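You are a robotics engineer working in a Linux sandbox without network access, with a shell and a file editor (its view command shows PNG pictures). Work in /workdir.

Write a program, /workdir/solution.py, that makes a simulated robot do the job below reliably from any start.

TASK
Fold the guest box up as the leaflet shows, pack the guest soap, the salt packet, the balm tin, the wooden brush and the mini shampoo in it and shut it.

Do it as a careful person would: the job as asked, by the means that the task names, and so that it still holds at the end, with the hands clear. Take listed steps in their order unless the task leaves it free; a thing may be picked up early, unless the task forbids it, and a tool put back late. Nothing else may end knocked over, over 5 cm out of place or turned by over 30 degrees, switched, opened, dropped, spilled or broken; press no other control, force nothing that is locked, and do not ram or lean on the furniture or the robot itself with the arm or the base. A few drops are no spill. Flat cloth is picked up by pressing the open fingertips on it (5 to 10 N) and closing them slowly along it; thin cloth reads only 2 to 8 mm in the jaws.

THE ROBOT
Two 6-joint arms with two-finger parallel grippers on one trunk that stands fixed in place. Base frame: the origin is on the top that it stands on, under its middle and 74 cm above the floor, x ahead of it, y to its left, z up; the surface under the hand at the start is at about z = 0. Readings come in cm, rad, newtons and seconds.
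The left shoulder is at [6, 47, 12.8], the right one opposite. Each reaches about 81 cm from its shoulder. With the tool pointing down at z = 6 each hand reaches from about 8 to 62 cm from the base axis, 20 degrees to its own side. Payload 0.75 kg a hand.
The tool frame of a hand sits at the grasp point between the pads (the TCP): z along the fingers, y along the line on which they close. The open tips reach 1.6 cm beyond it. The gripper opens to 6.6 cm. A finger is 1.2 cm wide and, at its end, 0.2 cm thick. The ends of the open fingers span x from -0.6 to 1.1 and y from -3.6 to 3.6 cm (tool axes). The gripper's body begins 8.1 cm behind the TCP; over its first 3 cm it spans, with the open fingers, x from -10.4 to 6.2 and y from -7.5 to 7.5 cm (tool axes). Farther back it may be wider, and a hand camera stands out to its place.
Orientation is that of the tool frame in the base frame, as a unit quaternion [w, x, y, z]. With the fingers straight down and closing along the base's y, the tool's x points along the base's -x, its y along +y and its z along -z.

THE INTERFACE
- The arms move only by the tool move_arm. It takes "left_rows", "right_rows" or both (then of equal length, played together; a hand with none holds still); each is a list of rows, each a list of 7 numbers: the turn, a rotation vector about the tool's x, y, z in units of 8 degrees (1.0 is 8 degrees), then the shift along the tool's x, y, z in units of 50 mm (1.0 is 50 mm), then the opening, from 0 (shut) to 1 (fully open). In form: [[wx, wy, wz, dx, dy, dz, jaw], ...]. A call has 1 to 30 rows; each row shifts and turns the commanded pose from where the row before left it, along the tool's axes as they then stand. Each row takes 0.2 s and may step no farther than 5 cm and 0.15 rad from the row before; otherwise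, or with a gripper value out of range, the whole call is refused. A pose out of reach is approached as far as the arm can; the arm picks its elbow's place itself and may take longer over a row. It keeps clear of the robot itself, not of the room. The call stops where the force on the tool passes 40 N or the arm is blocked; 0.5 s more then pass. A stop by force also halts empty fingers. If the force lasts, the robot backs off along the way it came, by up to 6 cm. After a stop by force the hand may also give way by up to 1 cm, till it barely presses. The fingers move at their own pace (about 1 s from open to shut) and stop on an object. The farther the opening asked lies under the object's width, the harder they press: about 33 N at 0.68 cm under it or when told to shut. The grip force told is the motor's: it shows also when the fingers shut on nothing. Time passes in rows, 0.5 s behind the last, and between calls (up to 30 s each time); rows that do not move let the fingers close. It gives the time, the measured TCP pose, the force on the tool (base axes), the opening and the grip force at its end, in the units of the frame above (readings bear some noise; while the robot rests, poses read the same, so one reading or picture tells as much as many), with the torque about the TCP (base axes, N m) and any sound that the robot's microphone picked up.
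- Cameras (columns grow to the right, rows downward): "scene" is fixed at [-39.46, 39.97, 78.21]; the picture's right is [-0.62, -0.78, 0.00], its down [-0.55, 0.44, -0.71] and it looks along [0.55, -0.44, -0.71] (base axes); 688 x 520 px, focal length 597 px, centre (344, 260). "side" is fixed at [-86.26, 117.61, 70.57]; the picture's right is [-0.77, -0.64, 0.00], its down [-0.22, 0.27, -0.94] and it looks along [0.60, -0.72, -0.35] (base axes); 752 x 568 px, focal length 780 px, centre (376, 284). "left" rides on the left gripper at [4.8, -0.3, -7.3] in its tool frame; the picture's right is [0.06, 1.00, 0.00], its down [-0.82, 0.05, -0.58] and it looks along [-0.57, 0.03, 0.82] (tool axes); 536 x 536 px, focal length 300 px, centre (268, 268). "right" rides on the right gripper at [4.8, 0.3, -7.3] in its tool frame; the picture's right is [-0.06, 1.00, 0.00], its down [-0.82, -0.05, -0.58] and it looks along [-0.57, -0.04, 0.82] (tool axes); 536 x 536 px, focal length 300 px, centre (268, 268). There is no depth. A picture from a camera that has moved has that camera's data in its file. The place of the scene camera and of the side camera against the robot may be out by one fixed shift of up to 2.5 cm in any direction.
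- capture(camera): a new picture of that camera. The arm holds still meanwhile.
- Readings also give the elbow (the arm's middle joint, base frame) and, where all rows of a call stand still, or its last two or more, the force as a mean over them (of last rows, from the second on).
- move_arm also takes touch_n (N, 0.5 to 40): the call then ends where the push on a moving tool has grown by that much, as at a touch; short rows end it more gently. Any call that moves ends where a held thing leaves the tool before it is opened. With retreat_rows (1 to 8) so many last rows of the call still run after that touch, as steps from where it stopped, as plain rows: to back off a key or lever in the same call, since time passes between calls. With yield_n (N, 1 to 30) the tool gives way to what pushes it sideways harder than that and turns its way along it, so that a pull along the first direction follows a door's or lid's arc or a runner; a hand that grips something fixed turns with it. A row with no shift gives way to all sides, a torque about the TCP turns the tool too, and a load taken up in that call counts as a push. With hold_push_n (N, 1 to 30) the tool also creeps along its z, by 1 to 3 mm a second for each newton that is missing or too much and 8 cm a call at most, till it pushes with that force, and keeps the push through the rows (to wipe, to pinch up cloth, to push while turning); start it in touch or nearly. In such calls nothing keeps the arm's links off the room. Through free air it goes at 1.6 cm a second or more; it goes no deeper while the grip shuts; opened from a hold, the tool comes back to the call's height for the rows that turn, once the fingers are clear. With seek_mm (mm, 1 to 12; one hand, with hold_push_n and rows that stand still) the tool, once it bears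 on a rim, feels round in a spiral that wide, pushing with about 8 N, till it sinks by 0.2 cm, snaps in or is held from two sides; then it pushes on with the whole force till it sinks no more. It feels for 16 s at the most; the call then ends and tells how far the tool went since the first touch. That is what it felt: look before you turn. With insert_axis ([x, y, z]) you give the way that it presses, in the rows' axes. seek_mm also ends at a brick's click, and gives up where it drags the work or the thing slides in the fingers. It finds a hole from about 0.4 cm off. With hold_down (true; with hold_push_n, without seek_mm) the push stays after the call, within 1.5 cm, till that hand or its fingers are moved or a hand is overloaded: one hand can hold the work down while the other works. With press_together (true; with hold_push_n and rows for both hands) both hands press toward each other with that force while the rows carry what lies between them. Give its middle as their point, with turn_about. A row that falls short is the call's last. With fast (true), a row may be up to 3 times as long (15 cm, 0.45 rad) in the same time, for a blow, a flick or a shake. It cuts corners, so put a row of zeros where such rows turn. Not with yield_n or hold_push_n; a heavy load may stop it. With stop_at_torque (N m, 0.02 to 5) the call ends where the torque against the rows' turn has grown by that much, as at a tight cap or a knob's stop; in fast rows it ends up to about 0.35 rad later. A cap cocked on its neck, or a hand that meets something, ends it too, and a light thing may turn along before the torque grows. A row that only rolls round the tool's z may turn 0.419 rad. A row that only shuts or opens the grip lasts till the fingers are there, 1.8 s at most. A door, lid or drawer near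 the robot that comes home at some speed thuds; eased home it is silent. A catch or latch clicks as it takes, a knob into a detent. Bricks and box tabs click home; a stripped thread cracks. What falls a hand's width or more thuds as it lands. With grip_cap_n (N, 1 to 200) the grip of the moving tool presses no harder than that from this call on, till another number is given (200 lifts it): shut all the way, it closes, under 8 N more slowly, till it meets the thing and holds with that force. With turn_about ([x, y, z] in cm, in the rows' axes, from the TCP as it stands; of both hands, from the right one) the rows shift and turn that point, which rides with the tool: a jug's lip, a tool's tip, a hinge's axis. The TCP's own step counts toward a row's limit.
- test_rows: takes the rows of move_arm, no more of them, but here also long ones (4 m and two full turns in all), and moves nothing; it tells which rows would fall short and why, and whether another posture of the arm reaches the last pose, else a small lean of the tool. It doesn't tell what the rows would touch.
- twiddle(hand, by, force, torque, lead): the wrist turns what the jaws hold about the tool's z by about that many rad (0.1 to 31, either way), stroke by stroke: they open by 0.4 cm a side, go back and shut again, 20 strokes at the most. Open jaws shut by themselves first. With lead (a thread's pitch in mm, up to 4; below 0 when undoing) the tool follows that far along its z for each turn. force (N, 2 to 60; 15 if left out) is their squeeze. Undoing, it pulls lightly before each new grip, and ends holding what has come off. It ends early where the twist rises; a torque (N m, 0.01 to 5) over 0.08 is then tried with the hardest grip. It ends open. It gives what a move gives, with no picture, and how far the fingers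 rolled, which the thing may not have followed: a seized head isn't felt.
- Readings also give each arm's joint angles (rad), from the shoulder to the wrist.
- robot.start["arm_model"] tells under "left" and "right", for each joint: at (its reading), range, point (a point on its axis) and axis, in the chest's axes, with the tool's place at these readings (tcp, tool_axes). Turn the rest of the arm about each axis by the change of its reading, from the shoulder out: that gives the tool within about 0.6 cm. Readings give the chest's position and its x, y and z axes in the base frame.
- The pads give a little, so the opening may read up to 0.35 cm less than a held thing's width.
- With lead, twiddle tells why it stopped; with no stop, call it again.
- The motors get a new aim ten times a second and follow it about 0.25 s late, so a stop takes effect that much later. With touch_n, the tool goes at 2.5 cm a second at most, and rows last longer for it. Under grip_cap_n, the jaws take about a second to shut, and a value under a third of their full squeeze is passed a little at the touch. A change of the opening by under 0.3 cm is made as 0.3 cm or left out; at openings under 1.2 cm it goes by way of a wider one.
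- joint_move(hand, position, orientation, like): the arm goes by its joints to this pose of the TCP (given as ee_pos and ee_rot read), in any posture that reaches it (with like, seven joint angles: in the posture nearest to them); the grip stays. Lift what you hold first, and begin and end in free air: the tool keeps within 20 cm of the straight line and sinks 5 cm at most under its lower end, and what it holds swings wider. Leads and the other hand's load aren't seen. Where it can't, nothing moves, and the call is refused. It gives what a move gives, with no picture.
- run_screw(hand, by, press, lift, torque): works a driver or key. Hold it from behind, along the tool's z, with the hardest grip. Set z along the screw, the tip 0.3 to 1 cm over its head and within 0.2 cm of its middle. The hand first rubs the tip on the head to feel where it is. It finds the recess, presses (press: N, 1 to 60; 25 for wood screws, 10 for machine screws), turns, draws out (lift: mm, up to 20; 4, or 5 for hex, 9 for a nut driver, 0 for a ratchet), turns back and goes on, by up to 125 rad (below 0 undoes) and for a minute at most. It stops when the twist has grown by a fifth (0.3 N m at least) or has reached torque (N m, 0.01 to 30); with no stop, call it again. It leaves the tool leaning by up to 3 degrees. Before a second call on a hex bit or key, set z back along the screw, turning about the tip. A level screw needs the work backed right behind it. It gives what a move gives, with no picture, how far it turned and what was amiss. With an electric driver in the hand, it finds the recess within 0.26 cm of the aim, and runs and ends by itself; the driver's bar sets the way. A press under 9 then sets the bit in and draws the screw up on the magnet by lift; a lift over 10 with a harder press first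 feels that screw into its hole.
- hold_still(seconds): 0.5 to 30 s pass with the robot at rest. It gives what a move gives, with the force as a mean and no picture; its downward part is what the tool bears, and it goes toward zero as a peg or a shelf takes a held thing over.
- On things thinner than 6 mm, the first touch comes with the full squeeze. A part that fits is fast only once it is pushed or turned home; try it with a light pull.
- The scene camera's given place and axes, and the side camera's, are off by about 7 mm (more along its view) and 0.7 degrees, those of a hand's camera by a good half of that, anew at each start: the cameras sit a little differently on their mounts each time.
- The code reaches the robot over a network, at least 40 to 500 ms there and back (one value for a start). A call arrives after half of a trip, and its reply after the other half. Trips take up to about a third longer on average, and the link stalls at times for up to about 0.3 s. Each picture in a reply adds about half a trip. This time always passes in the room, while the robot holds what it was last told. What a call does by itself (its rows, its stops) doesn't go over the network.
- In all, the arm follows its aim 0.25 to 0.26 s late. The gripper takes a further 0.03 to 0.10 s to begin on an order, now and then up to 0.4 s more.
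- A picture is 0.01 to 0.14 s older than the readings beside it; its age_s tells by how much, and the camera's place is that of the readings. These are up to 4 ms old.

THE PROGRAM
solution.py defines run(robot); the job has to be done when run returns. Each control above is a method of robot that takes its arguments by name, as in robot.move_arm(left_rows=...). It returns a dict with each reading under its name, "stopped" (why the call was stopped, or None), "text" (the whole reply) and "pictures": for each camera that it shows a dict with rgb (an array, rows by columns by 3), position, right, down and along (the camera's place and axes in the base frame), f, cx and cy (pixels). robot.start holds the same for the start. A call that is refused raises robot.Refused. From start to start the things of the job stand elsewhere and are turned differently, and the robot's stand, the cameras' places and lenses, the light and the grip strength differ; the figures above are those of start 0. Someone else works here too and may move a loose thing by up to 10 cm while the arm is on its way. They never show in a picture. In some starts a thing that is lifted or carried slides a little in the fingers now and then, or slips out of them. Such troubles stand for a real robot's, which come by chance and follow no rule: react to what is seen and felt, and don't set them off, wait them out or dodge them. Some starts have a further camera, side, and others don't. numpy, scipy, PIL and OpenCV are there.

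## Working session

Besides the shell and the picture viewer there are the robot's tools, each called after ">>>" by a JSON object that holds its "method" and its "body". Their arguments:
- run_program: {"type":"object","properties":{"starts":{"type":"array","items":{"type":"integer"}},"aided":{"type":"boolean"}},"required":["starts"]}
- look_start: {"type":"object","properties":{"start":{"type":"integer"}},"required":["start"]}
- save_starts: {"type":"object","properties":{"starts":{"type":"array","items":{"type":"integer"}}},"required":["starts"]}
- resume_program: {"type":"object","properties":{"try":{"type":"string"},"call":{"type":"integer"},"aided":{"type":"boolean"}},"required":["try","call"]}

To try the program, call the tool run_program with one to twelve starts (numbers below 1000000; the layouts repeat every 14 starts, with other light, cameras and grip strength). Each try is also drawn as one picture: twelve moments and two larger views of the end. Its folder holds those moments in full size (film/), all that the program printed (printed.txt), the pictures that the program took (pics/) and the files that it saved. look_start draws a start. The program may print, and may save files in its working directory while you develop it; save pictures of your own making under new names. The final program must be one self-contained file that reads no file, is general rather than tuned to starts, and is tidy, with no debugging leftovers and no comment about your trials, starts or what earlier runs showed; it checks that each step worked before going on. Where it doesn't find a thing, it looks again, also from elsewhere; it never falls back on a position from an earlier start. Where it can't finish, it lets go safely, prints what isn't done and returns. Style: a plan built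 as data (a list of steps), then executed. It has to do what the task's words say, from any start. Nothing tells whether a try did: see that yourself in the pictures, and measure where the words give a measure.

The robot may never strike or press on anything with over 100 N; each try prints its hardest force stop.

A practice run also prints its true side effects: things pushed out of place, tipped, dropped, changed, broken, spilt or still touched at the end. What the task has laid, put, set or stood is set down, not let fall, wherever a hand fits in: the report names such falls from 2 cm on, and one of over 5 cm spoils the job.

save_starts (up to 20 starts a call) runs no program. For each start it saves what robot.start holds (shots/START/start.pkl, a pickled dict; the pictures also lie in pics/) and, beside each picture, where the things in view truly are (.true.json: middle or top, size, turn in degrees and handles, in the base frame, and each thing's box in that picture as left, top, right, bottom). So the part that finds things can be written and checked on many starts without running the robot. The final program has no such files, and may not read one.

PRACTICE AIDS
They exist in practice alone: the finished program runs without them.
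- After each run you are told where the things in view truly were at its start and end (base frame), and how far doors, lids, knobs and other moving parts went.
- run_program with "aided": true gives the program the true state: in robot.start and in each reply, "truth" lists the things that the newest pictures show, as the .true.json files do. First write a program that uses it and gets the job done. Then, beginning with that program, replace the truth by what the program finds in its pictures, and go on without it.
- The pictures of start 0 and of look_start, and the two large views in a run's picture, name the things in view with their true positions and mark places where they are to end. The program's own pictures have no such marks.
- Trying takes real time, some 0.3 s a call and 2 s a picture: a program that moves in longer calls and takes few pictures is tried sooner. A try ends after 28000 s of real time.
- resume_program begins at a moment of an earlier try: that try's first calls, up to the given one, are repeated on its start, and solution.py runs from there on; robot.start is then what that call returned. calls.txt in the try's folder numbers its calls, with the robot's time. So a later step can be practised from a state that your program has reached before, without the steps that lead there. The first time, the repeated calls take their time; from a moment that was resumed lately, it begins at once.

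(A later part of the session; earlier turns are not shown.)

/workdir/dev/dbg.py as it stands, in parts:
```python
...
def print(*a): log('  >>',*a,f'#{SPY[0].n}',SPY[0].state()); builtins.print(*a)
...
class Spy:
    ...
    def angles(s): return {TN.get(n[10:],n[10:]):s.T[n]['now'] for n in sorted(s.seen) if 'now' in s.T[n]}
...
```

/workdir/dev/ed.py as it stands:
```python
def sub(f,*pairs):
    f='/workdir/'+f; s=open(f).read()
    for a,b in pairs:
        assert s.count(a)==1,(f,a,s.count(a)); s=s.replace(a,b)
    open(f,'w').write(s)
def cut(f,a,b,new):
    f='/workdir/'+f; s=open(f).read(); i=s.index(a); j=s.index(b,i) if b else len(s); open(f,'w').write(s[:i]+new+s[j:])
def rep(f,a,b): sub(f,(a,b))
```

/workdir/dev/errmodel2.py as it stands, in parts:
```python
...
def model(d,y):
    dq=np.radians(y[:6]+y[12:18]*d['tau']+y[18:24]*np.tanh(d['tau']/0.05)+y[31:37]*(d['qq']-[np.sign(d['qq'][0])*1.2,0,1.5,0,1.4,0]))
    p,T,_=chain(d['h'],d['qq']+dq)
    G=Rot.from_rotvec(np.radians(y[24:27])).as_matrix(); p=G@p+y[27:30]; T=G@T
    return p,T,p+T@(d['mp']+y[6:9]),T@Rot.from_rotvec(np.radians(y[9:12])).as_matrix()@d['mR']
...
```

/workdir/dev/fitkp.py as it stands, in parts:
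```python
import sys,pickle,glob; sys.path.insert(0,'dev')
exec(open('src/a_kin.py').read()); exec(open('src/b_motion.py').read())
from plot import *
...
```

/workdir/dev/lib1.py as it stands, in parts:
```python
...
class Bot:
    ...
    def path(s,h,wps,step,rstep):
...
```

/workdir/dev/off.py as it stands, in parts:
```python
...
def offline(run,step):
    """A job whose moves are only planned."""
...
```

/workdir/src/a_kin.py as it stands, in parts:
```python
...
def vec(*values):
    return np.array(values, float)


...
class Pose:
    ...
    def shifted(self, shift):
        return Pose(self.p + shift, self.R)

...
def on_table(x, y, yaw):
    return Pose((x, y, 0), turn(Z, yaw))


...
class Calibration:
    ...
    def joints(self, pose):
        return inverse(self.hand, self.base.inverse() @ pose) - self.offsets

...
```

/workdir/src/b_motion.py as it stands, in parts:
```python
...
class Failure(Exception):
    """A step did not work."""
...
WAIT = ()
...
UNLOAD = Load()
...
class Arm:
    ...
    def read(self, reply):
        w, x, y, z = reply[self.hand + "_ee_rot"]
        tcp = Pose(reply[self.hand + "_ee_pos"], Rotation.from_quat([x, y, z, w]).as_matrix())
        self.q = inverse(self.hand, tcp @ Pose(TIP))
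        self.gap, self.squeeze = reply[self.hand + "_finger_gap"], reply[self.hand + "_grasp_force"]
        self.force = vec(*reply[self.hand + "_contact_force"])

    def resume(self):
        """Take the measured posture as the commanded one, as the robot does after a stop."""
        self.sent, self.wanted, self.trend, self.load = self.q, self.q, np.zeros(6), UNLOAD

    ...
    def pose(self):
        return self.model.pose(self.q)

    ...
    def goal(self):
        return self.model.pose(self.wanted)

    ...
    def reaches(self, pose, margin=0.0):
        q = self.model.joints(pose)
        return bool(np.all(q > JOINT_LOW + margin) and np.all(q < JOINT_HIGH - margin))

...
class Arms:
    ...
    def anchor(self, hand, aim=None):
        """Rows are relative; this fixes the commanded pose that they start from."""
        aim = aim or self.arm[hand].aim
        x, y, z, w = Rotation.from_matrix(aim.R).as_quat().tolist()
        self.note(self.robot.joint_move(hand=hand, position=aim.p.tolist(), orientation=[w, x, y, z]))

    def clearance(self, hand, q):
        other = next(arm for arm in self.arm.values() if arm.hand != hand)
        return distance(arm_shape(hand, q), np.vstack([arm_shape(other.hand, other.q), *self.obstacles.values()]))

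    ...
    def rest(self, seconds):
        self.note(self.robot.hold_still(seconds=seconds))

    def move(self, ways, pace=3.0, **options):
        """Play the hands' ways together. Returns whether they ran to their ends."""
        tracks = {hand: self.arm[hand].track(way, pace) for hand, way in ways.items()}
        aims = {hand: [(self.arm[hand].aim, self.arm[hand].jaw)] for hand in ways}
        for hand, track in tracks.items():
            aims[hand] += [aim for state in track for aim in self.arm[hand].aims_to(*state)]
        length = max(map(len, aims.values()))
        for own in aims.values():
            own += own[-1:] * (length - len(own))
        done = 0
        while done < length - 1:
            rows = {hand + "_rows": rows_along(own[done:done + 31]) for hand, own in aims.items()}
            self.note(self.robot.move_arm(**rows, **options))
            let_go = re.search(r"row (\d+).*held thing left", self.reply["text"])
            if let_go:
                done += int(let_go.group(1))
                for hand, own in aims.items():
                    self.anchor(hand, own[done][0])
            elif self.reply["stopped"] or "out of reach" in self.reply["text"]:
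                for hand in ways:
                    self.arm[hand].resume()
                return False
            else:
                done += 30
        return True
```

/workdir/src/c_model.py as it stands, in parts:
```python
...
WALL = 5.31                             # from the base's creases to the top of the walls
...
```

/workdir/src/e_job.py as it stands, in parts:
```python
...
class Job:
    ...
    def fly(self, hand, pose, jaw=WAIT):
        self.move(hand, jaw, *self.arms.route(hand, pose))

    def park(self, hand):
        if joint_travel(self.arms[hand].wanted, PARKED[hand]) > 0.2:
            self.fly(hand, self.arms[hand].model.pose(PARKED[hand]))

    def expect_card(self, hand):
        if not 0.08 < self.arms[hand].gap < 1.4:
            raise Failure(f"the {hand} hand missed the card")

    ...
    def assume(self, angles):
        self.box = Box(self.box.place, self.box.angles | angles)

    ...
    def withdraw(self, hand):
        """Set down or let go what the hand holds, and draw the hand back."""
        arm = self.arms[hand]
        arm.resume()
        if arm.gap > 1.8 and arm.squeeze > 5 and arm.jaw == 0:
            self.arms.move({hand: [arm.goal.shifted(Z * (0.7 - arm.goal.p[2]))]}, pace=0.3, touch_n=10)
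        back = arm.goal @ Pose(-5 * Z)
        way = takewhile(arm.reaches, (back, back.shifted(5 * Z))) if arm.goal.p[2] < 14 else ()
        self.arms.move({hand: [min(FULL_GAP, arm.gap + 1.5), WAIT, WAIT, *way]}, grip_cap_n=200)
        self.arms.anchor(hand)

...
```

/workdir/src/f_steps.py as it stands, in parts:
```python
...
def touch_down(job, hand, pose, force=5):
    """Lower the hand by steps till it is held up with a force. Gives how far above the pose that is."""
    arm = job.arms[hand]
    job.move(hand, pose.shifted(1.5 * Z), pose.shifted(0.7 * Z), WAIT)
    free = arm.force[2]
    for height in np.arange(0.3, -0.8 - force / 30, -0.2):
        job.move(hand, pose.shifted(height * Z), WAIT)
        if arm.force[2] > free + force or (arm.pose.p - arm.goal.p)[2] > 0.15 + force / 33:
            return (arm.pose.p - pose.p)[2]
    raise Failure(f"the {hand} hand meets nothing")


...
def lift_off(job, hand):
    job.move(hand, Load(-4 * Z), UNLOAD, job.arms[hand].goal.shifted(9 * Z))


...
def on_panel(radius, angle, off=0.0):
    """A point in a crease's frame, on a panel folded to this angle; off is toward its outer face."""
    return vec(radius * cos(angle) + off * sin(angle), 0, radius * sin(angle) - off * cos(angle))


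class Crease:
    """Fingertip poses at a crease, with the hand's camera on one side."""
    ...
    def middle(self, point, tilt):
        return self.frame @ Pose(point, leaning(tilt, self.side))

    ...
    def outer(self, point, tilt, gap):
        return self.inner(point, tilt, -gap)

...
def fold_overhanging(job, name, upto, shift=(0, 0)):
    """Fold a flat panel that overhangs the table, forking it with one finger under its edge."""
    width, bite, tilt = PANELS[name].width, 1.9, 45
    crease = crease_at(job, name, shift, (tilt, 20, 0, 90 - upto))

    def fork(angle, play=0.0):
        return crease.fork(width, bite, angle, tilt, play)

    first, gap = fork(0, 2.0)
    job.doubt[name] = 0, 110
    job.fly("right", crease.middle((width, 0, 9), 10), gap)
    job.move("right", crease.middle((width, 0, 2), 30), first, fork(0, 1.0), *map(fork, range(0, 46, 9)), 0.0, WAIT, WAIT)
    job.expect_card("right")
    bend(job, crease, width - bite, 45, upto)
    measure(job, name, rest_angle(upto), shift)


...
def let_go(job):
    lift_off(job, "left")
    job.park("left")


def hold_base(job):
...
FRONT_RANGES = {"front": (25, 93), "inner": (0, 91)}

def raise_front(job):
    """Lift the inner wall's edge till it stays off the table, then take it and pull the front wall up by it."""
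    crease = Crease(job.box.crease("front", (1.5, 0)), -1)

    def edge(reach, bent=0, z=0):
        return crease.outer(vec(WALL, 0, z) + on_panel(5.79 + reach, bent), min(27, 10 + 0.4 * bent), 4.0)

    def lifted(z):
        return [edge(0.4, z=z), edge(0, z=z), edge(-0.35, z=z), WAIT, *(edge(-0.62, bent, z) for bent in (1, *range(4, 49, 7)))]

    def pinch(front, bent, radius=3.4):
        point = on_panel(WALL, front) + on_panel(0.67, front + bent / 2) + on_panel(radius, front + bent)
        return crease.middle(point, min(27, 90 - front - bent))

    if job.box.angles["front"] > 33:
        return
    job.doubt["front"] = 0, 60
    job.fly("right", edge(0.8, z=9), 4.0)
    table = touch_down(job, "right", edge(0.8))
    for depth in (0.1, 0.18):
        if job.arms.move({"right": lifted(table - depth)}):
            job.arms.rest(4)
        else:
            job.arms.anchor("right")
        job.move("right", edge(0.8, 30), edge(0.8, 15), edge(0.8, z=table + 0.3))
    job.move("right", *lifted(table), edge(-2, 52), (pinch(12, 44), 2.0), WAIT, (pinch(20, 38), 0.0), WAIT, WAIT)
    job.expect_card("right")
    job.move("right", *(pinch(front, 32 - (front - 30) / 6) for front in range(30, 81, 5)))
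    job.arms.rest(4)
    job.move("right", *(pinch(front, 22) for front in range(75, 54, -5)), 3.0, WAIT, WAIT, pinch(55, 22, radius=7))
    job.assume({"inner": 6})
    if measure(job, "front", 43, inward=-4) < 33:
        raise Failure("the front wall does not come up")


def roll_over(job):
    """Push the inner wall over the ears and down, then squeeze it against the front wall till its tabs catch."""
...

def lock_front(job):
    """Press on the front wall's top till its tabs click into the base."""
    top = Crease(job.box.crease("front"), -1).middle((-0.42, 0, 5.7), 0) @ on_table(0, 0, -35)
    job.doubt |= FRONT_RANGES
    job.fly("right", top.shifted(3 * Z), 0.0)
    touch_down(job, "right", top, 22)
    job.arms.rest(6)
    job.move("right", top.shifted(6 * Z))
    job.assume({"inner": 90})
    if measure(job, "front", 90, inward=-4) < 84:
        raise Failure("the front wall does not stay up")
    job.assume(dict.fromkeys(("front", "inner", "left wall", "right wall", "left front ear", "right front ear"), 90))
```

```bash
cd /workdir && mkdir -p old/src5 && cp src/*.py old/src5/ && python3 - <<'E'
import sys; sys.path.insert(0,'dev')
from ed import *
rep('src/b_motion.py','''            let_go = re.search(r"row (\\d+).*held thing left", self.reply["text"])
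            if let_go:
                done += int(let_go.group(1))
                for hand, own in aims.items():
                    self.anchor(hand, own[done][0])
''','''            idle = [arm for hand, arm in self.arm.items() if hand not in ways and self.reply["stopped"]]
            for arm in idle:
                arm.sent = arm.q
            emptied = re.search(r"row (\\d+).*held thing left", self.reply["text"])
            if emptied:
                done += int(emptied.group(1))
                self.move({arm.hand: [WAIT] for arm in idle})
                for hand, own in aims.items():
                    self.anchor(hand, own[done][0])
''')
rep('src/b_motion.py','length = max(map(len, aims.values()))','length = max(map(len, aims.values()), default=0)')
rep('src/e_job.py','''        arm.resume()
        if arm.gap > 1.8''','''        self.arms.move({hand: [UNLOAD]})
        if arm.gap > 1.8''')
rep('src/f_steps.py','''    free = arm.force[2]
''','''    free, lag = arm.force[2], (arm.pose.p - arm.goal.p)[2]
''')
rep('src/f_steps.py','''    for height in np.arange(0.3, -0.8 - force / 30, -0.2):
        job.move(hand, pose.shifted(height * Z), WAIT)
        if arm.force[2] > free + force or (arm.pose.p - arm.goal.p)[2] > 0.15 + force / 33:
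''','''    for height in np.arange(0.3, -1.0 - force / 30, -0.2):
        job.move(hand, pose.shifted(height * Z), WAIT)
        if arm.force[2] > free + force or (arm.pose.p - arm.goal.p)[2] > max(0, lag) + 0.15 + force / 33:
''')
rep('src/f_steps.py','''    lift_off(job, "left")
    job.park("left")
''','''    lift_off(job, "left")
    job.park("left")
    job.arms.anchor("left")
''')
cut('src/f_steps.py','def raise_front(job):','''    job.expect_card("right")
    job.move("right", *(pinch(front, 32''','''def raise_front(job):
    """Lift the inner wall's edge till it stays off the table, then take it and pull the front wall up by it."""
    arm, crease = job.arms["right"], Crease(job.box.crease("front", (1.5, 0)), -1)

    def edge(reach, bent=0, z=0, gap=4.6):
        return crease.outer(vec(WALL, 0, z) + on_panel(5.79 + reach, bent), min(27, 10 + 0.4 * bent), gap)

    def pinch(front, bent, radius=3.4):
        point = on_panel(WALL, front) + on_panel(0.67, front + bent / 2) + on_panel(radius, front + bent)
        return crease.middle(point, min(27, 90 - front - bent))

    def lift():
        """The closing jaws push one fingertip against the edge; they stay open as long as it does not slip off."""
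        table = touch_down(job, "right", edge(0.6))
        job.move("right", 0.0, *[WAIT] * 4, grip_cap_n=CAP)
        if arm.gap > 1.5:
            job.move("right", *(edge(0.6, bent, table) for bent in (1, 3, *range(6, 43, 6))))
        lifted = arm.gap > 1.5
        if lifted:
            job.arms.rest(5)
        job.move("right", 4.6, WAIT, WAIT, edge(1.2, 30), edge(1.2, 15), grip_cap_n=200)
        return table if lifted else None

    if job.box.angles["front"] > 33:
        return
    job.doubt["front"] = 0, 60
    job.fly("right", edge(0.8, z=9), 4.6)
    for _ in range(4):
        table = lift()
        if table is not None:
            break
    else:
        raise Failure("the inner wall's edge does not come up")
    job.move("right", edge(0.8, z=table + 0.2), edge(0, z=table + 0.15), *(edge(-0.62, bent, table) for bent in (2, *range(4, 49, 7))),
             edge(-2, 52), (pinch(12, 44), 2.0), WAIT, (pinch(20, 38), 0.0), WAIT, WAIT)
''')
E
cat > tmp/x.py <<'E'
ATTEMPTS=1; CAP=8; FRAMES={17:'front'}
E
dev/mk 111_start28:16 111_start32:16 111_start36:16 111_start38:16 111_start39:16 --last 17 --loud 17 -x tmp/x.py
```

```text
resume 111_start28 call 201 [590.6]
resume 111_start32 call 190 [548.0]
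resume 111_start36 call 181 [540.3]
resume 111_start38 call 167 [532.1]
resume 111_start39 call 165 [504.3]
```

>>> {"method": "resume_program", "body": {"try": "111_start39", "call": 165, "aided": true}}

```text
start 39: the program ran to its end; ended at 602 s after 51 calls; force stops 0; side effects: none; picture: runs/112_start39/film.png
truly, at the start (base frame, cm): guest box middle [5.6, -18.9, 0.2], turned -25.0 degrees; guest soap middle [42.2, -35.2, 1.1], turned -104.0 degrees; guest box inside top [5.7, -18.7, 0.3], turned -25.0 degrees; salt packet middle [14.6, 26.1, 1.1], turned -5.0 degrees; balm tin middle [27.4, -44.6, 1.0], turned 50.0 degrees; wooden brush middle [1.8, 30.5, 1.1], turned -98.0 degrees; mini shampoo middle [39.2, 26.7, 1.1], turned 140.0 degrees; guest box right lid wing middle [25.9, -2.5, 0.2], turned to 0.0 degrees (shut 90.0, open 0.0); guest box leaflet middle [47.9, -3.1, 13.3], turned -92.0 degrees; guest box lid middle [15.5, 2.0, 0.2], turned to 0.0 degrees (shut 90.0, open 0.0); guest box right back ear middle [21.8, -13.5, 0.2], turned to 0.0 degrees (shut 90.0, open 0.0); guest box lid flap middle [20.2, 11.8, 0.2], turned to 0.0 degrees (shut 90.0, open 0.0); guest box back wall middle [10.7, -8.2, 0.2], turned to -0.0 degrees (shut 90.0, open 0.0); guest box left lid wing middle [5.5, 7.2, 0.2], turned to 0.0 degrees (shut 90.0, open 0.0); guest box right side middle [16.8, -24.1, 0.2], turned to 0.0 degrees (shut 90.0, open 0.0); bath salts jar middle [55.0, -54.0, 5.5], turned -90.0 degrees
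truly, at the end (base frame, cm): guest box middle [13.9, -16.3, 0.2], turned 15.0 degrees; guest soap middle [42.2, -35.2, 1.1], turned -104.0 degrees; guest box inside top [13.9, -16.1, 0.3], turned 15.0 degrees; salt packet middle [14.6, 26.1, 1.1], turned -5.0 degrees; balm tin middle [27.4, -44.6, 1.0], turned 50.0 degrees; wooden brush middle [1.8, 30.5, 1.1], turned -98.0 degrees; mini shampoo middle [39.2, 26.7, 1.1], turned 140.0 degrees; guest box left back ear middle [5.0, -9.5, 3.0], turned to 89.9 degrees (shut 90.0, open 0.0); guest box right back ear middle [18.2, -6.0, 2.9], turned to 90.5 degrees (shut 90.0, open 0.0); guest box back wall middle [10.8, -4.9, 0.2], turned to 0.0 degrees (shut 90.0, open 0.0); guest box inner wall middle [18.5, -33.4, 1.3], turned to 0.9 degrees (shut 90.0, open 0.0); guest box wall top middle [17.7, -30.6, 0.8], turned to 0.7 degrees (shut 90.0, open 0.0); guest box left side middle [4.4, -18.8, 2.8], turned to 87.0 degrees (shut 90.0, open 0.0); guest box right side middle [23.3, -13.8, 2.8], turned to 88.4 degrees (shut 90.0, open 0.0); guest box front wall middle [17.0, -27.7, 0.5], turned to 6.8 degrees (shut 90.0, open 0.0); guest box right front ear middle [22.8, -23.1, 2.9], turned to 88.9 degrees (shut 90.0, open 0.0)
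truly, parts that move: guest box right lid wing turns from 90 (shut) to 0 (open) degrees: 0 at the start, 0 to 0.6 on the way, 0.5 at the end; guest box lid turns from 90 (shut) to 0 (open) degrees: 0 at the start, -0.1 to 0 on the way, -0.1 at the end; guest box right back ear turns from 90 (shut) to 0 (open) degrees: 0 at the start, -30 to 153.9 on the way, 90.5 at the end; guest box lid flap turns from 90 (shut) to 0 (open) degrees: 0 at the start, -0.1 to 0.7 on the way, -0 at the end; guest box back wall turns from 90 (shut) to 0 (open) degrees: -0 at the start, -1.6 to 0.2 on the way, 0 at the end; guest box left lid wing turns from 90 (shut) to 0 (open) degrees: 0 at the start, 0 to 0.2 on the way, 0.1 at the end; guest box right side turns from 90 (shut) to 0 (open) degrees: 0 at the start, 0 to 148.9 on the way, 88.4 at the end; guest box right front ear turns from 90 (shut) to 0 (open) degrees: -0 at the start, -29.6 to 151.4 on the way, 88.9 at the end
roll the front wall over the ears and lock it: the inner wall's edge does not come up
Not done: roll the front wall over the ears and lock it; fold the lid's right wing; fold the lid's left wing and its flap; tow the box to where both hands reach in; pack the guest soap; pack the salt packet; pack the balm tin; pack the wooden brush; pack the mini shampoo; shut the lid
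```

```bash
cd /workdir; dev/lg 1 | cut -c1-130 | head -60
```

```text
runs/112_start39/
16 #176 hold_base d -0.00 0.08 -0.01  | 13.8 -16.6 14.1 LBE=90 LFE=88 LS=87 RBE=91 RFE=89 RS=88
  #177 r at 9.6 1.5 9.5 err 0.0 -0.0 0.1 F -1 -0 1 gap 4.59 0 | 13.8 -16.6 14.0 
  #178 r at 9.3 1.5 1.1 err -0.1 0.0 -0.0 F 1 1 2 gap 4.59 0 | 13.8 -16.6 14.0 
  #179 r at 9.3 1.6 0.7 err -0.2 0.1 -0.0 F -0 0 2 gap 4.59 0 | 13.8 -16.6 14.0 
  #180 r at 9.3 1.5 0.4 err -0.2 -0.0 -0.1 F 0 -0 2 gap 4.59 0 | 13.8 -16.6 14.0 
  #181 r at 9.3 1.5 0.3 err -0.1 -0.0 -0.0 F -0 0 2 gap 4.59 0 | 13.8 -16.6 14.0 
  #182 r at 9.3 1.5 0.3 err -0.1 -0.0 0.2 F 1 -5 20 gap 4.56 0 | 13.8 -16.6 14.0 
  #183 r at 9.9 1.5 0.1 err 0.4 -0.0 0.0 F 15 -7 32 gap 3.43 5 | 13.8 -16.5 14.0 
  #184 r at 7.9 1.6 5.3 err -0.1 0.1 0.1 F -1 1 -1 gap 0.0 14 | 13.8 -16.5 14.0 
  #185 r at 9.8 1.5 2.5 err -0.1 -0.0 0.1 F 0 1 2 gap 4.56 0 | 13.8 -16.5 14.0 
  #186 r at 9.3 1.5 1.1 err -0.1 -0.0 0.0 F -0 -0 1 gap 4.56 0 | 13.8 -16.5 14.0 
  #187 r at 9.4 1.5 0.8 err -0.1 -0.0 0.1 F -1 -1 2 gap 4.56 0 | 13.8 -16.5 14.0 
  #188 r at 9.3 1.4 0.5 err -0.1 -0.1 0.0 F -1 -0 2 gap 4.56 0 | 13.8 -16.5 14.0 
  #189 r at 9.4 1.4 0.4 err -0.1 -0.1 0.1 F 0 -0 1 gap 4.56 0 | 13.8 -16.5 14.0 
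  #190 r at 9.4 1.4 0.3 err -0.1 -0.1 0.2 F 2 -3 16 gap 4.56 0 | 13.8 -16.5 14.0 
  #191 r at 9.9 1.4 0.1 err 0.5 -0.1 0.0 F 16 -5 23 gap 3.37 6 | 13.8 -16.5 14.0 
  #192 r at 8.0 1.6 5.3 err -0.0 0.1 0.1 F -1 2 -2 gap 0.0 7 | 13.8 -16.5 14.2 
  #193 r at 9.8 1.5 2.6 err -0.0 0.0 0.2 F 1 1 2 gap 4.66 0 | 13.8 -16.5 14.2 
  #194 r at 9.3 1.5 1.2 err -0.2 0.0 0.1 F 1 0 2 gap 4.66 0 | 13.8 -16.5 14.2 
  #195 r at 9.4 1.5 0.8 err -0.1 0.0 0.1 F 0 1 1 gap 4.66 0 | 13.8 -16.5 14.2 
  #196 r at 9.3 1.5 0.6 err -0.1 -0.0 0.1 F 0 1 3 gap 4.66 0 | 13.8 -16.5 14.2 
  #197 r at 9.3 1.4 0.5 err -0.1 -0.1 0.2 F 0 0 2 gap 4.66 0 | 13.8 -16.5 14.2 
  #198 r at 9.3 1.5 0.3 err -0.1 0.0 0.2 F 1 -1 11 gap 4.66 0 | 13.8 -16.5 14.2 
  #199 r at 9.8 1.5 0.1 err 0.4 -0.0 -0.0 F 11 -2 14 gap 2.31 4 | 13.8 -16.5 14.2 
  #200 r at 8.3 1.7 5.3 err 0.3 0.2 0.1 F 3 0 -1 gap 0.85 2 | 13.8 -16.4 14.2 FW=20 IW=13 WT=14
  #201 r at 9.8 1.5 2.6 err -0.1 0.0 0.1 F 0 0 2 gap 4.62 0 | 13.8 -16.4 14.3 FW=14 IW=4 WT=4
  #202 r at 9.4 1.5 1.2 err -0.0 -0.0 0.1 F 1 0 2 gap 4.62 0 | 13.8 -16.4 14.5 FW=6 IW=1 WT=0
  #203 r at 9.5 1.5 0.8 err 0.0 -0.0 0.1 F 1 0 2 gap 4.62 0 | 13.8 -16.4 14.5 
  #204 r at 9.4 1.5 0.6 err -0.0 0.0 0.1 F 0 -0 2 gap 4.62 0 | 13.8 -16.4 14.5 
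  #205 r at 9.4 1.5 0.5 err -0.0 0.0 0.2 F -2 -0 2 gap 4.62 0 | 13.8 -16.4 14.5 
  #206 r at 9.4 1.5 0.3 err -0.0 0.0 0.2 F 0 0 3 gap 4.62 0 | 13.8 -16.4 14.5 FW=4
  #207 r at 9.4 1.5 0.3 err -0.1 -0.0 0.4 F 3 -4 18 gap 4.62 0 | 13.8 -16.4 14.5 
  #208 r at 9.9 1.5 0.2 err 0.5 -0.0 0.3 F 15 -7 32 gap 3.57 6 | 13.8 -16.4 14.4 FW=2
  #209 r at 8.2 1.7 5.3 err 0.1 0.2 0.1 F 2 0 0 gap 0.51 12 | 13.9 -16.4 14.8 FW=23 IW=12 WT=12
  #210 r at 9.9 1.6 2.8 err 0.0 0.1 0.4 F 1 0 2 gap 4.56 0 | 13.9 -16.4 14.8 FW=14 IW=4 WT=4
  >> roll the front wall over the ears and lock it: the inner wall's edge does not come up #210 | 13.9 -16.4 14.8 
  >> Not done: roll the front wall over the ears and lock it; fold the lid's right wing; fold the lid's left wing and its flap; to
  #211 l at -13.4 0.1 0.4 err -0.2 0.1 0.0 F -1 0 0 gap 0.0 26 | 13.9 -16.4 15.1 FW=7 IW=1 WT=1
  #212 l at -16.2 0.1 9.1 err -0.0 0.1 -0.2 F -0 0 -2 gap 1.5 0 | 13.9 -16.3 15.1 
  #214 r at 10.0 1.5 2.7 err 0.1 -0.0 0.2 F 0 0 1 gap 4.56 0 | 13.9 -16.3 15.1 
  #215 r at 11.4 1.4 12.3 err 0.1 -0.1 0.0 F -0 -1 -2 gap 6.05 0 | 13.9 -16.3 15.1 
END 602
```

```bash
cd /workdir && python3 - <<'E'
import sys; sys.path.insert(0,'dev')
from ed import *
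cut('src/f_steps.py','def raise_front(job):','''    job.expect_card("right")
    job.move("right", *(pinch(front, 32''','''def raise_front(job):
    """Take the inner wall by its edge and pull the front wall up by it.

    The gently closing jaws push one fingertip against the edge while the hand rises, till the edge slides in between.
    """
    crease = Crease(job.box.crease("front", (1.5, 0)), -1)

    def edge(bent=0, z=0, reach=0.6):
        return crease.outer(vec(WALL, 0, z) + on_panel(5.79 + reach, bent), 10 + 0.4 * bent, 4.6)

    def pinch(front, bent, radius=3.4):
        point = on_panel(WALL, front) + on_panel(0.67, front + bent / 2) + on_panel(radius, front + bent)
        return crease.middle(point, min(27, 90 - front - bent))

    if job.box.angles["front"] > 33:
        return
    job.doubt["front"] = 0, 60
    job.fly("right", edge(z=9), 4.6)
    for attempt in range(3):
        if attempt:
            job.move("right", 4.6, WAIT, WAIT, edge(30, reach=1.2), edge(15, reach=1.2))
        table = touch_down(job, "right", edge())
        job.move("right", *((edge(z=table + z), 0.0) for z in np.linspace(-0.15, 0.25, 13)),
                 *(edge(bent, table) for bent in (3.5, 5, 7, *range(10, 31, 5))), pinch(20, 30), WAIT, grip_cap_n=CAP)
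        job.move("right", WAIT, WAIT, grip_cap_n=200)
        if job.arms["right"].gap > 0.08:
            break
''')
rep('src/f_steps.py','*(pinch(front, 32 - (front - 30) / 6) for front in range(30, 81, 5))','*(pinch(front, 32 - (front - 30) / 6) for front in range(25, 81, 5))')
E
dev/mk 112_start39:17 --last 17 --loud 17 -x tmp/x.py; dev/mk 111_start39:16 --last 17 --loud 17 -x tmp/x.py
```

```text
resume 112_start39 call 176 [522.1]
resume 111_start39 call 165 [504.3]
```

>>> {"method": "resume_program", "body": {"try": "111_start39", "call": 165, "aided": true}}

```text
start 39: the program ran to its end; ended at 566 s after 33 calls; force stops 0; side effects: guest box is still touched; picture: runs/113_start39/film.png
truly, at the start (base frame, cm): guest box middle [5.6, -18.9, 0.2], turned -25.0 degrees; guest soap middle [42.2, -35.2, 1.1], turned -104.0 degrees; guest box inside top [5.7, -18.7, 0.3], turned -25.0 degrees; salt packet middle [14.6, 26.1, 1.1], turned -5.0 degrees; balm tin middle [27.4, -44.6, 1.0], turned 50.0 degrees; wooden brush middle [1.8, 30.5, 1.1], turned -98.0 degrees; mini shampoo middle [39.2, 26.7, 1.1], turned 140.0 degrees; guest box right lid wing middle [25.9, -2.5, 0.2], turned to 0.0 degrees (shut 90.0, open 0.0); guest box leaflet middle [47.9, -3.1, 13.3], turned -92.0 degrees; guest box lid middle [15.5, 2.0, 0.2], turned to 0.0 degrees (shut 90.0, open 0.0); guest box right back ear middle [21.8, -13.5, 0.2], turned to 0.0 degrees (shut 90.0, open 0.0); guest box lid flap middle [20.2, 11.8, 0.2], turned to 0.0 degrees (shut 90.0, open 0.0); guest box back wall middle [10.7, -8.2, 0.2], turned to -0.0 degrees (shut 90.0, open 0.0); guest box left lid wing middle [5.5, 7.2, 0.2], turned to 0.0 degrees (shut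 90.0, open 0.0); guest box right side middle [16.8, -24.1, 0.2], turned to 0.0 degrees (shut 90.0, open 0.0); bath salts jar middle [55.0, -54.0, 5.5], turned -90.0 degrees
truly, at the end (base frame, cm): guest box middle [13.8, -16.4, 0.1], turned 14.0 degrees; guest soap middle [42.2, -35.2, 1.1], turned -104.0 degrees; guest box inside top [13.8, -16.2, 0.3], turned 14.0 degrees; salt packet middle [14.6, 26.1, 1.1], turned -5.0 degrees; balm tin middle [27.4, -44.6, 1.0], turned 50.0 degrees; wooden brush middle [1.8, 30.5, 1.1], turned -98.0 degrees; mini shampoo middle [39.2, 26.7, 1.1], turned 140.0 degrees; guest box back wall middle [10.9, -5.0, 0.2], turned to 0.1 degrees (shut 90.0, open 0.0); guest box right back ear middle [18.2, -6.2, 2.9], turned to 90.5 degrees (shut 90.0, open 0.0); guest box left back ear middle [5.0, -9.6, 2.9], turned to 89.9 degrees (shut 90.0, open 0.0); guest box right side middle [23.2, -14.0, 2.8], turned to 88.4 degrees (shut 90.0, open 0.0); guest box left side middle [4.4, -18.9, 2.8], turned to 87.0 degrees (shut 90.0, open 0.0); guest box inner wall middle [17.7, -31.2, 5.9], turned to 10.2 degrees (shut 90.0, open 0.0); guest box wall top middle [17.3, -29.7, 3.5], turned to 13.1 degrees (shut 90.0, open 0.0); guest box right front ear middle [22.6, -23.3, 2.9], turned to 89.0 degrees (shut 90.0, open 0.0); guest box left front ear middle [9.4, -26.7, 3.0], turned to 88.3 degrees (shut 90.0, open 0.0)
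truly, parts that move: guest box right lid wing turns from 90 (shut) to 0 (open) degrees: 0 at the start, 0 to 0 on the way, 0 at the end; guest box lid turns from 90 (shut) to 0 (open) degrees: 0 at the start, -0.1 to 0 on the way, -0.1 at the end; guest box right back ear turns from 90 (shut) to 0 (open) degrees: 0 at the start, 0 to 90.6 on the way, 90.5 at the end; guest box lid flap turns from 90 (shut) to 0 (open) degrees: 0 at the start, 0 to 0 on the way, -0 at the end; guest box back wall turns from 90 (shut) to 0 (open) degrees: -0 at the start, -0 to 0.1 on the way, 0.1 at the end; guest box left lid wing turns from 90 (shut) to 0 (open) degrees: 0 at the start, 0 to 0 on the way, 0 at the end; guest box right side turns from 90 (shut) to 0 (open) degrees: 0 at the start, 0 to 88.5 on the way, 88.4 at the end; guest box left back ear turns from 90 (shut) to 0 (open) degrees: 90 at the start, 89.9 to 90 on the way, 89.9 at the end
```

```bash
cd /workdir; dev/lg 1 | cut -c1-130 | head -40
```

```text
runs/113_start39/
16 #176 hold_base d -0.05 0.07 -0.04  | 13.8 -16.6 14.1 LBE=90 LFE=88 LS=87 RBE=91 RFE=89 RS=88
  #177 r at 9.4 1.5 9.5 err -0.0 0.0 0.1 F -1 -0 2 gap 4.59 0 | 13.8 -16.6 14.1 
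  #178 r at 9.4 1.5 1.1 err -0.0 -0.0 -0.0 F 0 0 2 gap 4.59 0 | 13.8 -16.6 14.2 
  #179 r at 9.4 1.6 0.6 err -0.0 0.1 -0.1 F -0 -0 2 gap 4.59 0 | 13.8 -16.6 14.2 
  #180 r at 9.4 1.5 0.5 err -0.0 0.0 -0.0 F 1 -0 2 gap 4.59 0 | 13.8 -16.6 14.2 
  #181 r at 9.4 1.5 0.3 err -0.0 -0.0 -0.0 F -0 1 2 gap 4.59 0 | 13.8 -16.6 14.2 
  #182 r at 9.4 1.5 0.3 err -0.0 -0.0 0.2 F 4 -6 22 gap 4.59 0 | 13.8 -16.5 14.2 
  #183 r at 8.1 1.5 4.8 err 0.4 0.0 0.0 F 9 -4 4 gap 1.22 1 | 13.8 -16.5 14.3 IW=24 WT=32
  #184 r at 7.8 1.6 5.1 err 0.0 0.1 0.3 F 1 -1 -2 gap 0.0 24 | 13.8 -16.5 14.4 IW=7 WT=10
  #185 r at 9.9 1.6 2.5 err 0.0 0.1 0.1 F -0 -0 2 gap 4.62 0 | 13.8 -16.5 14.4 
  #186 r at 9.3 1.5 1.1 err -0.1 -0.0 0.0 F 1 0 1 gap 4.62 0 | 13.8 -16.5 14.4 
  #187 r at 9.4 1.5 0.8 err -0.1 -0.0 0.1 F 1 0 1 gap 4.62 0 | 13.8 -16.5 14.5 
  #188 r at 9.4 1.5 0.5 err -0.1 -0.0 0.0 F -0 -1 2 gap 4.62 0 | 13.8 -16.5 14.5 
  #189 r at 9.4 1.5 0.4 err -0.0 -0.0 0.1 F 0 1 2 gap 4.62 0 | 13.8 -16.5 14.5 
  #190 r at 9.4 1.5 0.3 err -0.0 -0.0 0.2 F 3 -4 20 gap 4.62 0 | 13.8 -16.5 14.5 
  #191 r at 7.7 1.6 4.9 err 0.0 0.1 0.1 F 2 -2 -2 gap 0.2 33 | 13.8 -16.5 14.3 FW=9 IW=24 WT=29
  #192 r at 7.7 1.6 4.9 err -0.0 0.1 0.1 F 0 -1 -2 gap 0.2 33 | 13.8 -16.4 14.5 
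  #193 r at 0.4 1.7 9.4 err 0.3 0.2 0.2 F 8 -4 10 gap 0.27 33 | 13.8 -16.4 14.5 FW=66 IW=18 WT=27
  #195 r at 4.9 1.5 11.7 err 0.0 -0.0 -0.1 F -1 -0 -2 gap 2.96 0 | 13.8 -16.4 14.4 FW=35 IW=10 WT=13
  #196 r at 4.4 0.5 16.0 err 0.0 0.0 0.1 F 0 -2 -1 gap 6.56 0 | 13.8 -16.4 14.5 
17 #198 raise_fron d 0.04 -0.05 -0.20 IW-4 | 13.8 -16.4 14.5 
```

```bash
cd /workdir && python3 - <<'E'
import sys; sys.path.insert(0,'dev')
from ed import *
cut('src/f_steps.py','def raise_front(job):','''    job.expect_card("right")
    job.move("right", *(pinch(front, 32''','''def raise_front(job):
    """Lift the inner wall's edge till it stays off the table, then take it and pull the front wall up by it."""
    crease = Crease(job.box.crease("front", (1.5, 0)), -1)

    def edge(reach, bent=0, z=0):
        return crease.outer(vec(WALL, 0, z) + on_panel(5.79 + reach, bent), min(27, 10 + 0.4 * bent), 4.6)

    def pinch(front, bent, radius=3.4):
        point = on_panel(WALL, front) + on_panel(0.67, front + bent / 2) + on_panel(radius, front + bent)
        return crease.middle(point, min(27, 90 - front - bent))

    if job.box.angles["front"] > 33:
        return
    job.doubt["front"] = 0, 60
    job.fly("right", edge(0.6, z=9), 4.6)
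    for _ in range(3):
        # The gently closing jaws push a fingertip against the edge as it rises; they shut only if it slips off.
        table = touch_down(job, "right", edge(0.6))
        job.move("right", *((edge(0.6, z=table + z), 0.0) for z in np.linspace(-0.15, 0.25, 13)),
                 *(edge(0.6, bent, table) for bent in (3.5, 5, 7, *range(10, 36, 5))), WAIT, grip_cap_n=8)
        lifted = job.arms["right"].gap > 0.08
        job.arms.rest(4)
        job.move("right", 4.6, WAIT, WAIT, edge(1.2, 30), edge(1.2, 15), grip_cap_n=200)
        if lifted:
            break
    job.move("right", edge(0.8, z=table + 0.2), edge(0.4, z=table + 0.05), edge(-0.35, z=table + 0.05),
             *(edge(-0.62, bent, table) for bent in (1, *range(4, 49, 7))),
             edge(-2, 52), (pinch(12, 44), 2.0), WAIT, (pinch(20, 38), 0.0), WAIT, WAIT)
''')
rep('src/f_steps.py','for front in range(25, 81, 5))','for front in range(30, 81, 5))')
cut('src/f_steps.py','def lock_front(job):','''    job.assume({"inner": 90})''','''def press_front(job):
    """Press on the front wall's top, which drives its tabs into the base."""
    top = Crease(job.box.crease("front"), -1).middle((-0.42, 0, 5.7), 0) @ on_table(0, 0, -35)
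    job.fly("right", top.shifted(3 * Z), 0.0)
    touch_down(job, "right", top, 22)
    job.arms.rest(6)
    job.move("right", top.shifted(6 * Z))


def lock_front(job):
    job.doubt |= FRONT_RANGES
    press_front(job)
''')
E
cat > tmp/t.py <<'E'
exec(open('/workdir/dev/off.py').read())
SHOW=0
for s in (28,32,38,39):
    job=offline(f'111_start{s}',99)
    out=[]
    for side in (-1,1):
      for yaw in (-60,-35,0,35,60):
        top = Crease(job.box.crease("front"), side).middle((-0.42, 0, 5.7), 0) @ on_table(0, 0, yaw)
        q=job.arms['right'].model.joints(top); out.append(f"{side},{yaw}: {job.arms['right'].reaches(top):d} {job.arms.clearance('right',q):.1f}")
    print(s,' | '.join(out))
E
python3 tmp/t.py; for s in 28 32 34 36 38 39; do grep -E '^(19|2[0-9]|3[0-9]) ' runs/111_start$s/log.txt | grep -oE '^[0-9]+ |WT=[0-9]+' | tr '\n' ' ' | sed -E 's/([0-9]+  )+([0-9]+  WT)/\2/g'; echo; done
```

```text
28 -1,-60: 1 7.3 | -1,-35: 1 6.7 | -1,0: 1 6.4 | -1,35: 1 7.1 | -1,60: 1 6.1 | 1,-60: 1 7.2 | 1,-35: 1 6.8 | 1,0: 1 6.5 | 1,35: 0 7.2 | 1,60: 1 7.9
32 -1,-60: 1 5.4 | -1,-35: 1 4.8 | -1,0: 1 4.8 | -1,35: 1 5.2 | -1,60: 1 3.6 | 1,-60: 1 4.7 | 1,-35: 1 4.8 | 1,0: 1 4.7 | 1,35: 1 5.1 | 1,60: 1 5.9
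38 -1,-60: 1 4.9 | -1,-35: 1 4.5 | -1,0: 1 4.3 | -1,35: 1 5.0 | -1,60: 1 3.4 | 1,-60: 1 4.9 | 1,-35: 1 4.5 | 1,0: 1 4.3 | 1,35: 0 5.1 | 1,60: 1 5.8
39 -1,-60: 1 13.3 | -1,-35: 1 12.6 | -1,0: 1 12.0 | -1,35: 1 12.6 | -1,60: 1 11.1 | 1,-60: 1 11.2 | 1,-35: 1 12.6 | 1,0: 1 12.0 | 1,35: 0 12.6 | 1,60: 1 13.4
19  WT=88 24  WT=86 34  WT=84 35  
19  WT=88 24  WT=86 35  WT=85 
19  WT=88 24  WT=86 34  WT=84 35  
19  WT=89 24  WT=87 34  WT=85 35  
19  WT=88 21  WT=87 24  WT=86 28  WT=84 34  WT=83 35  
19  WT=89 21  WT=88 24  WT=86 34  WT=84 35  
```

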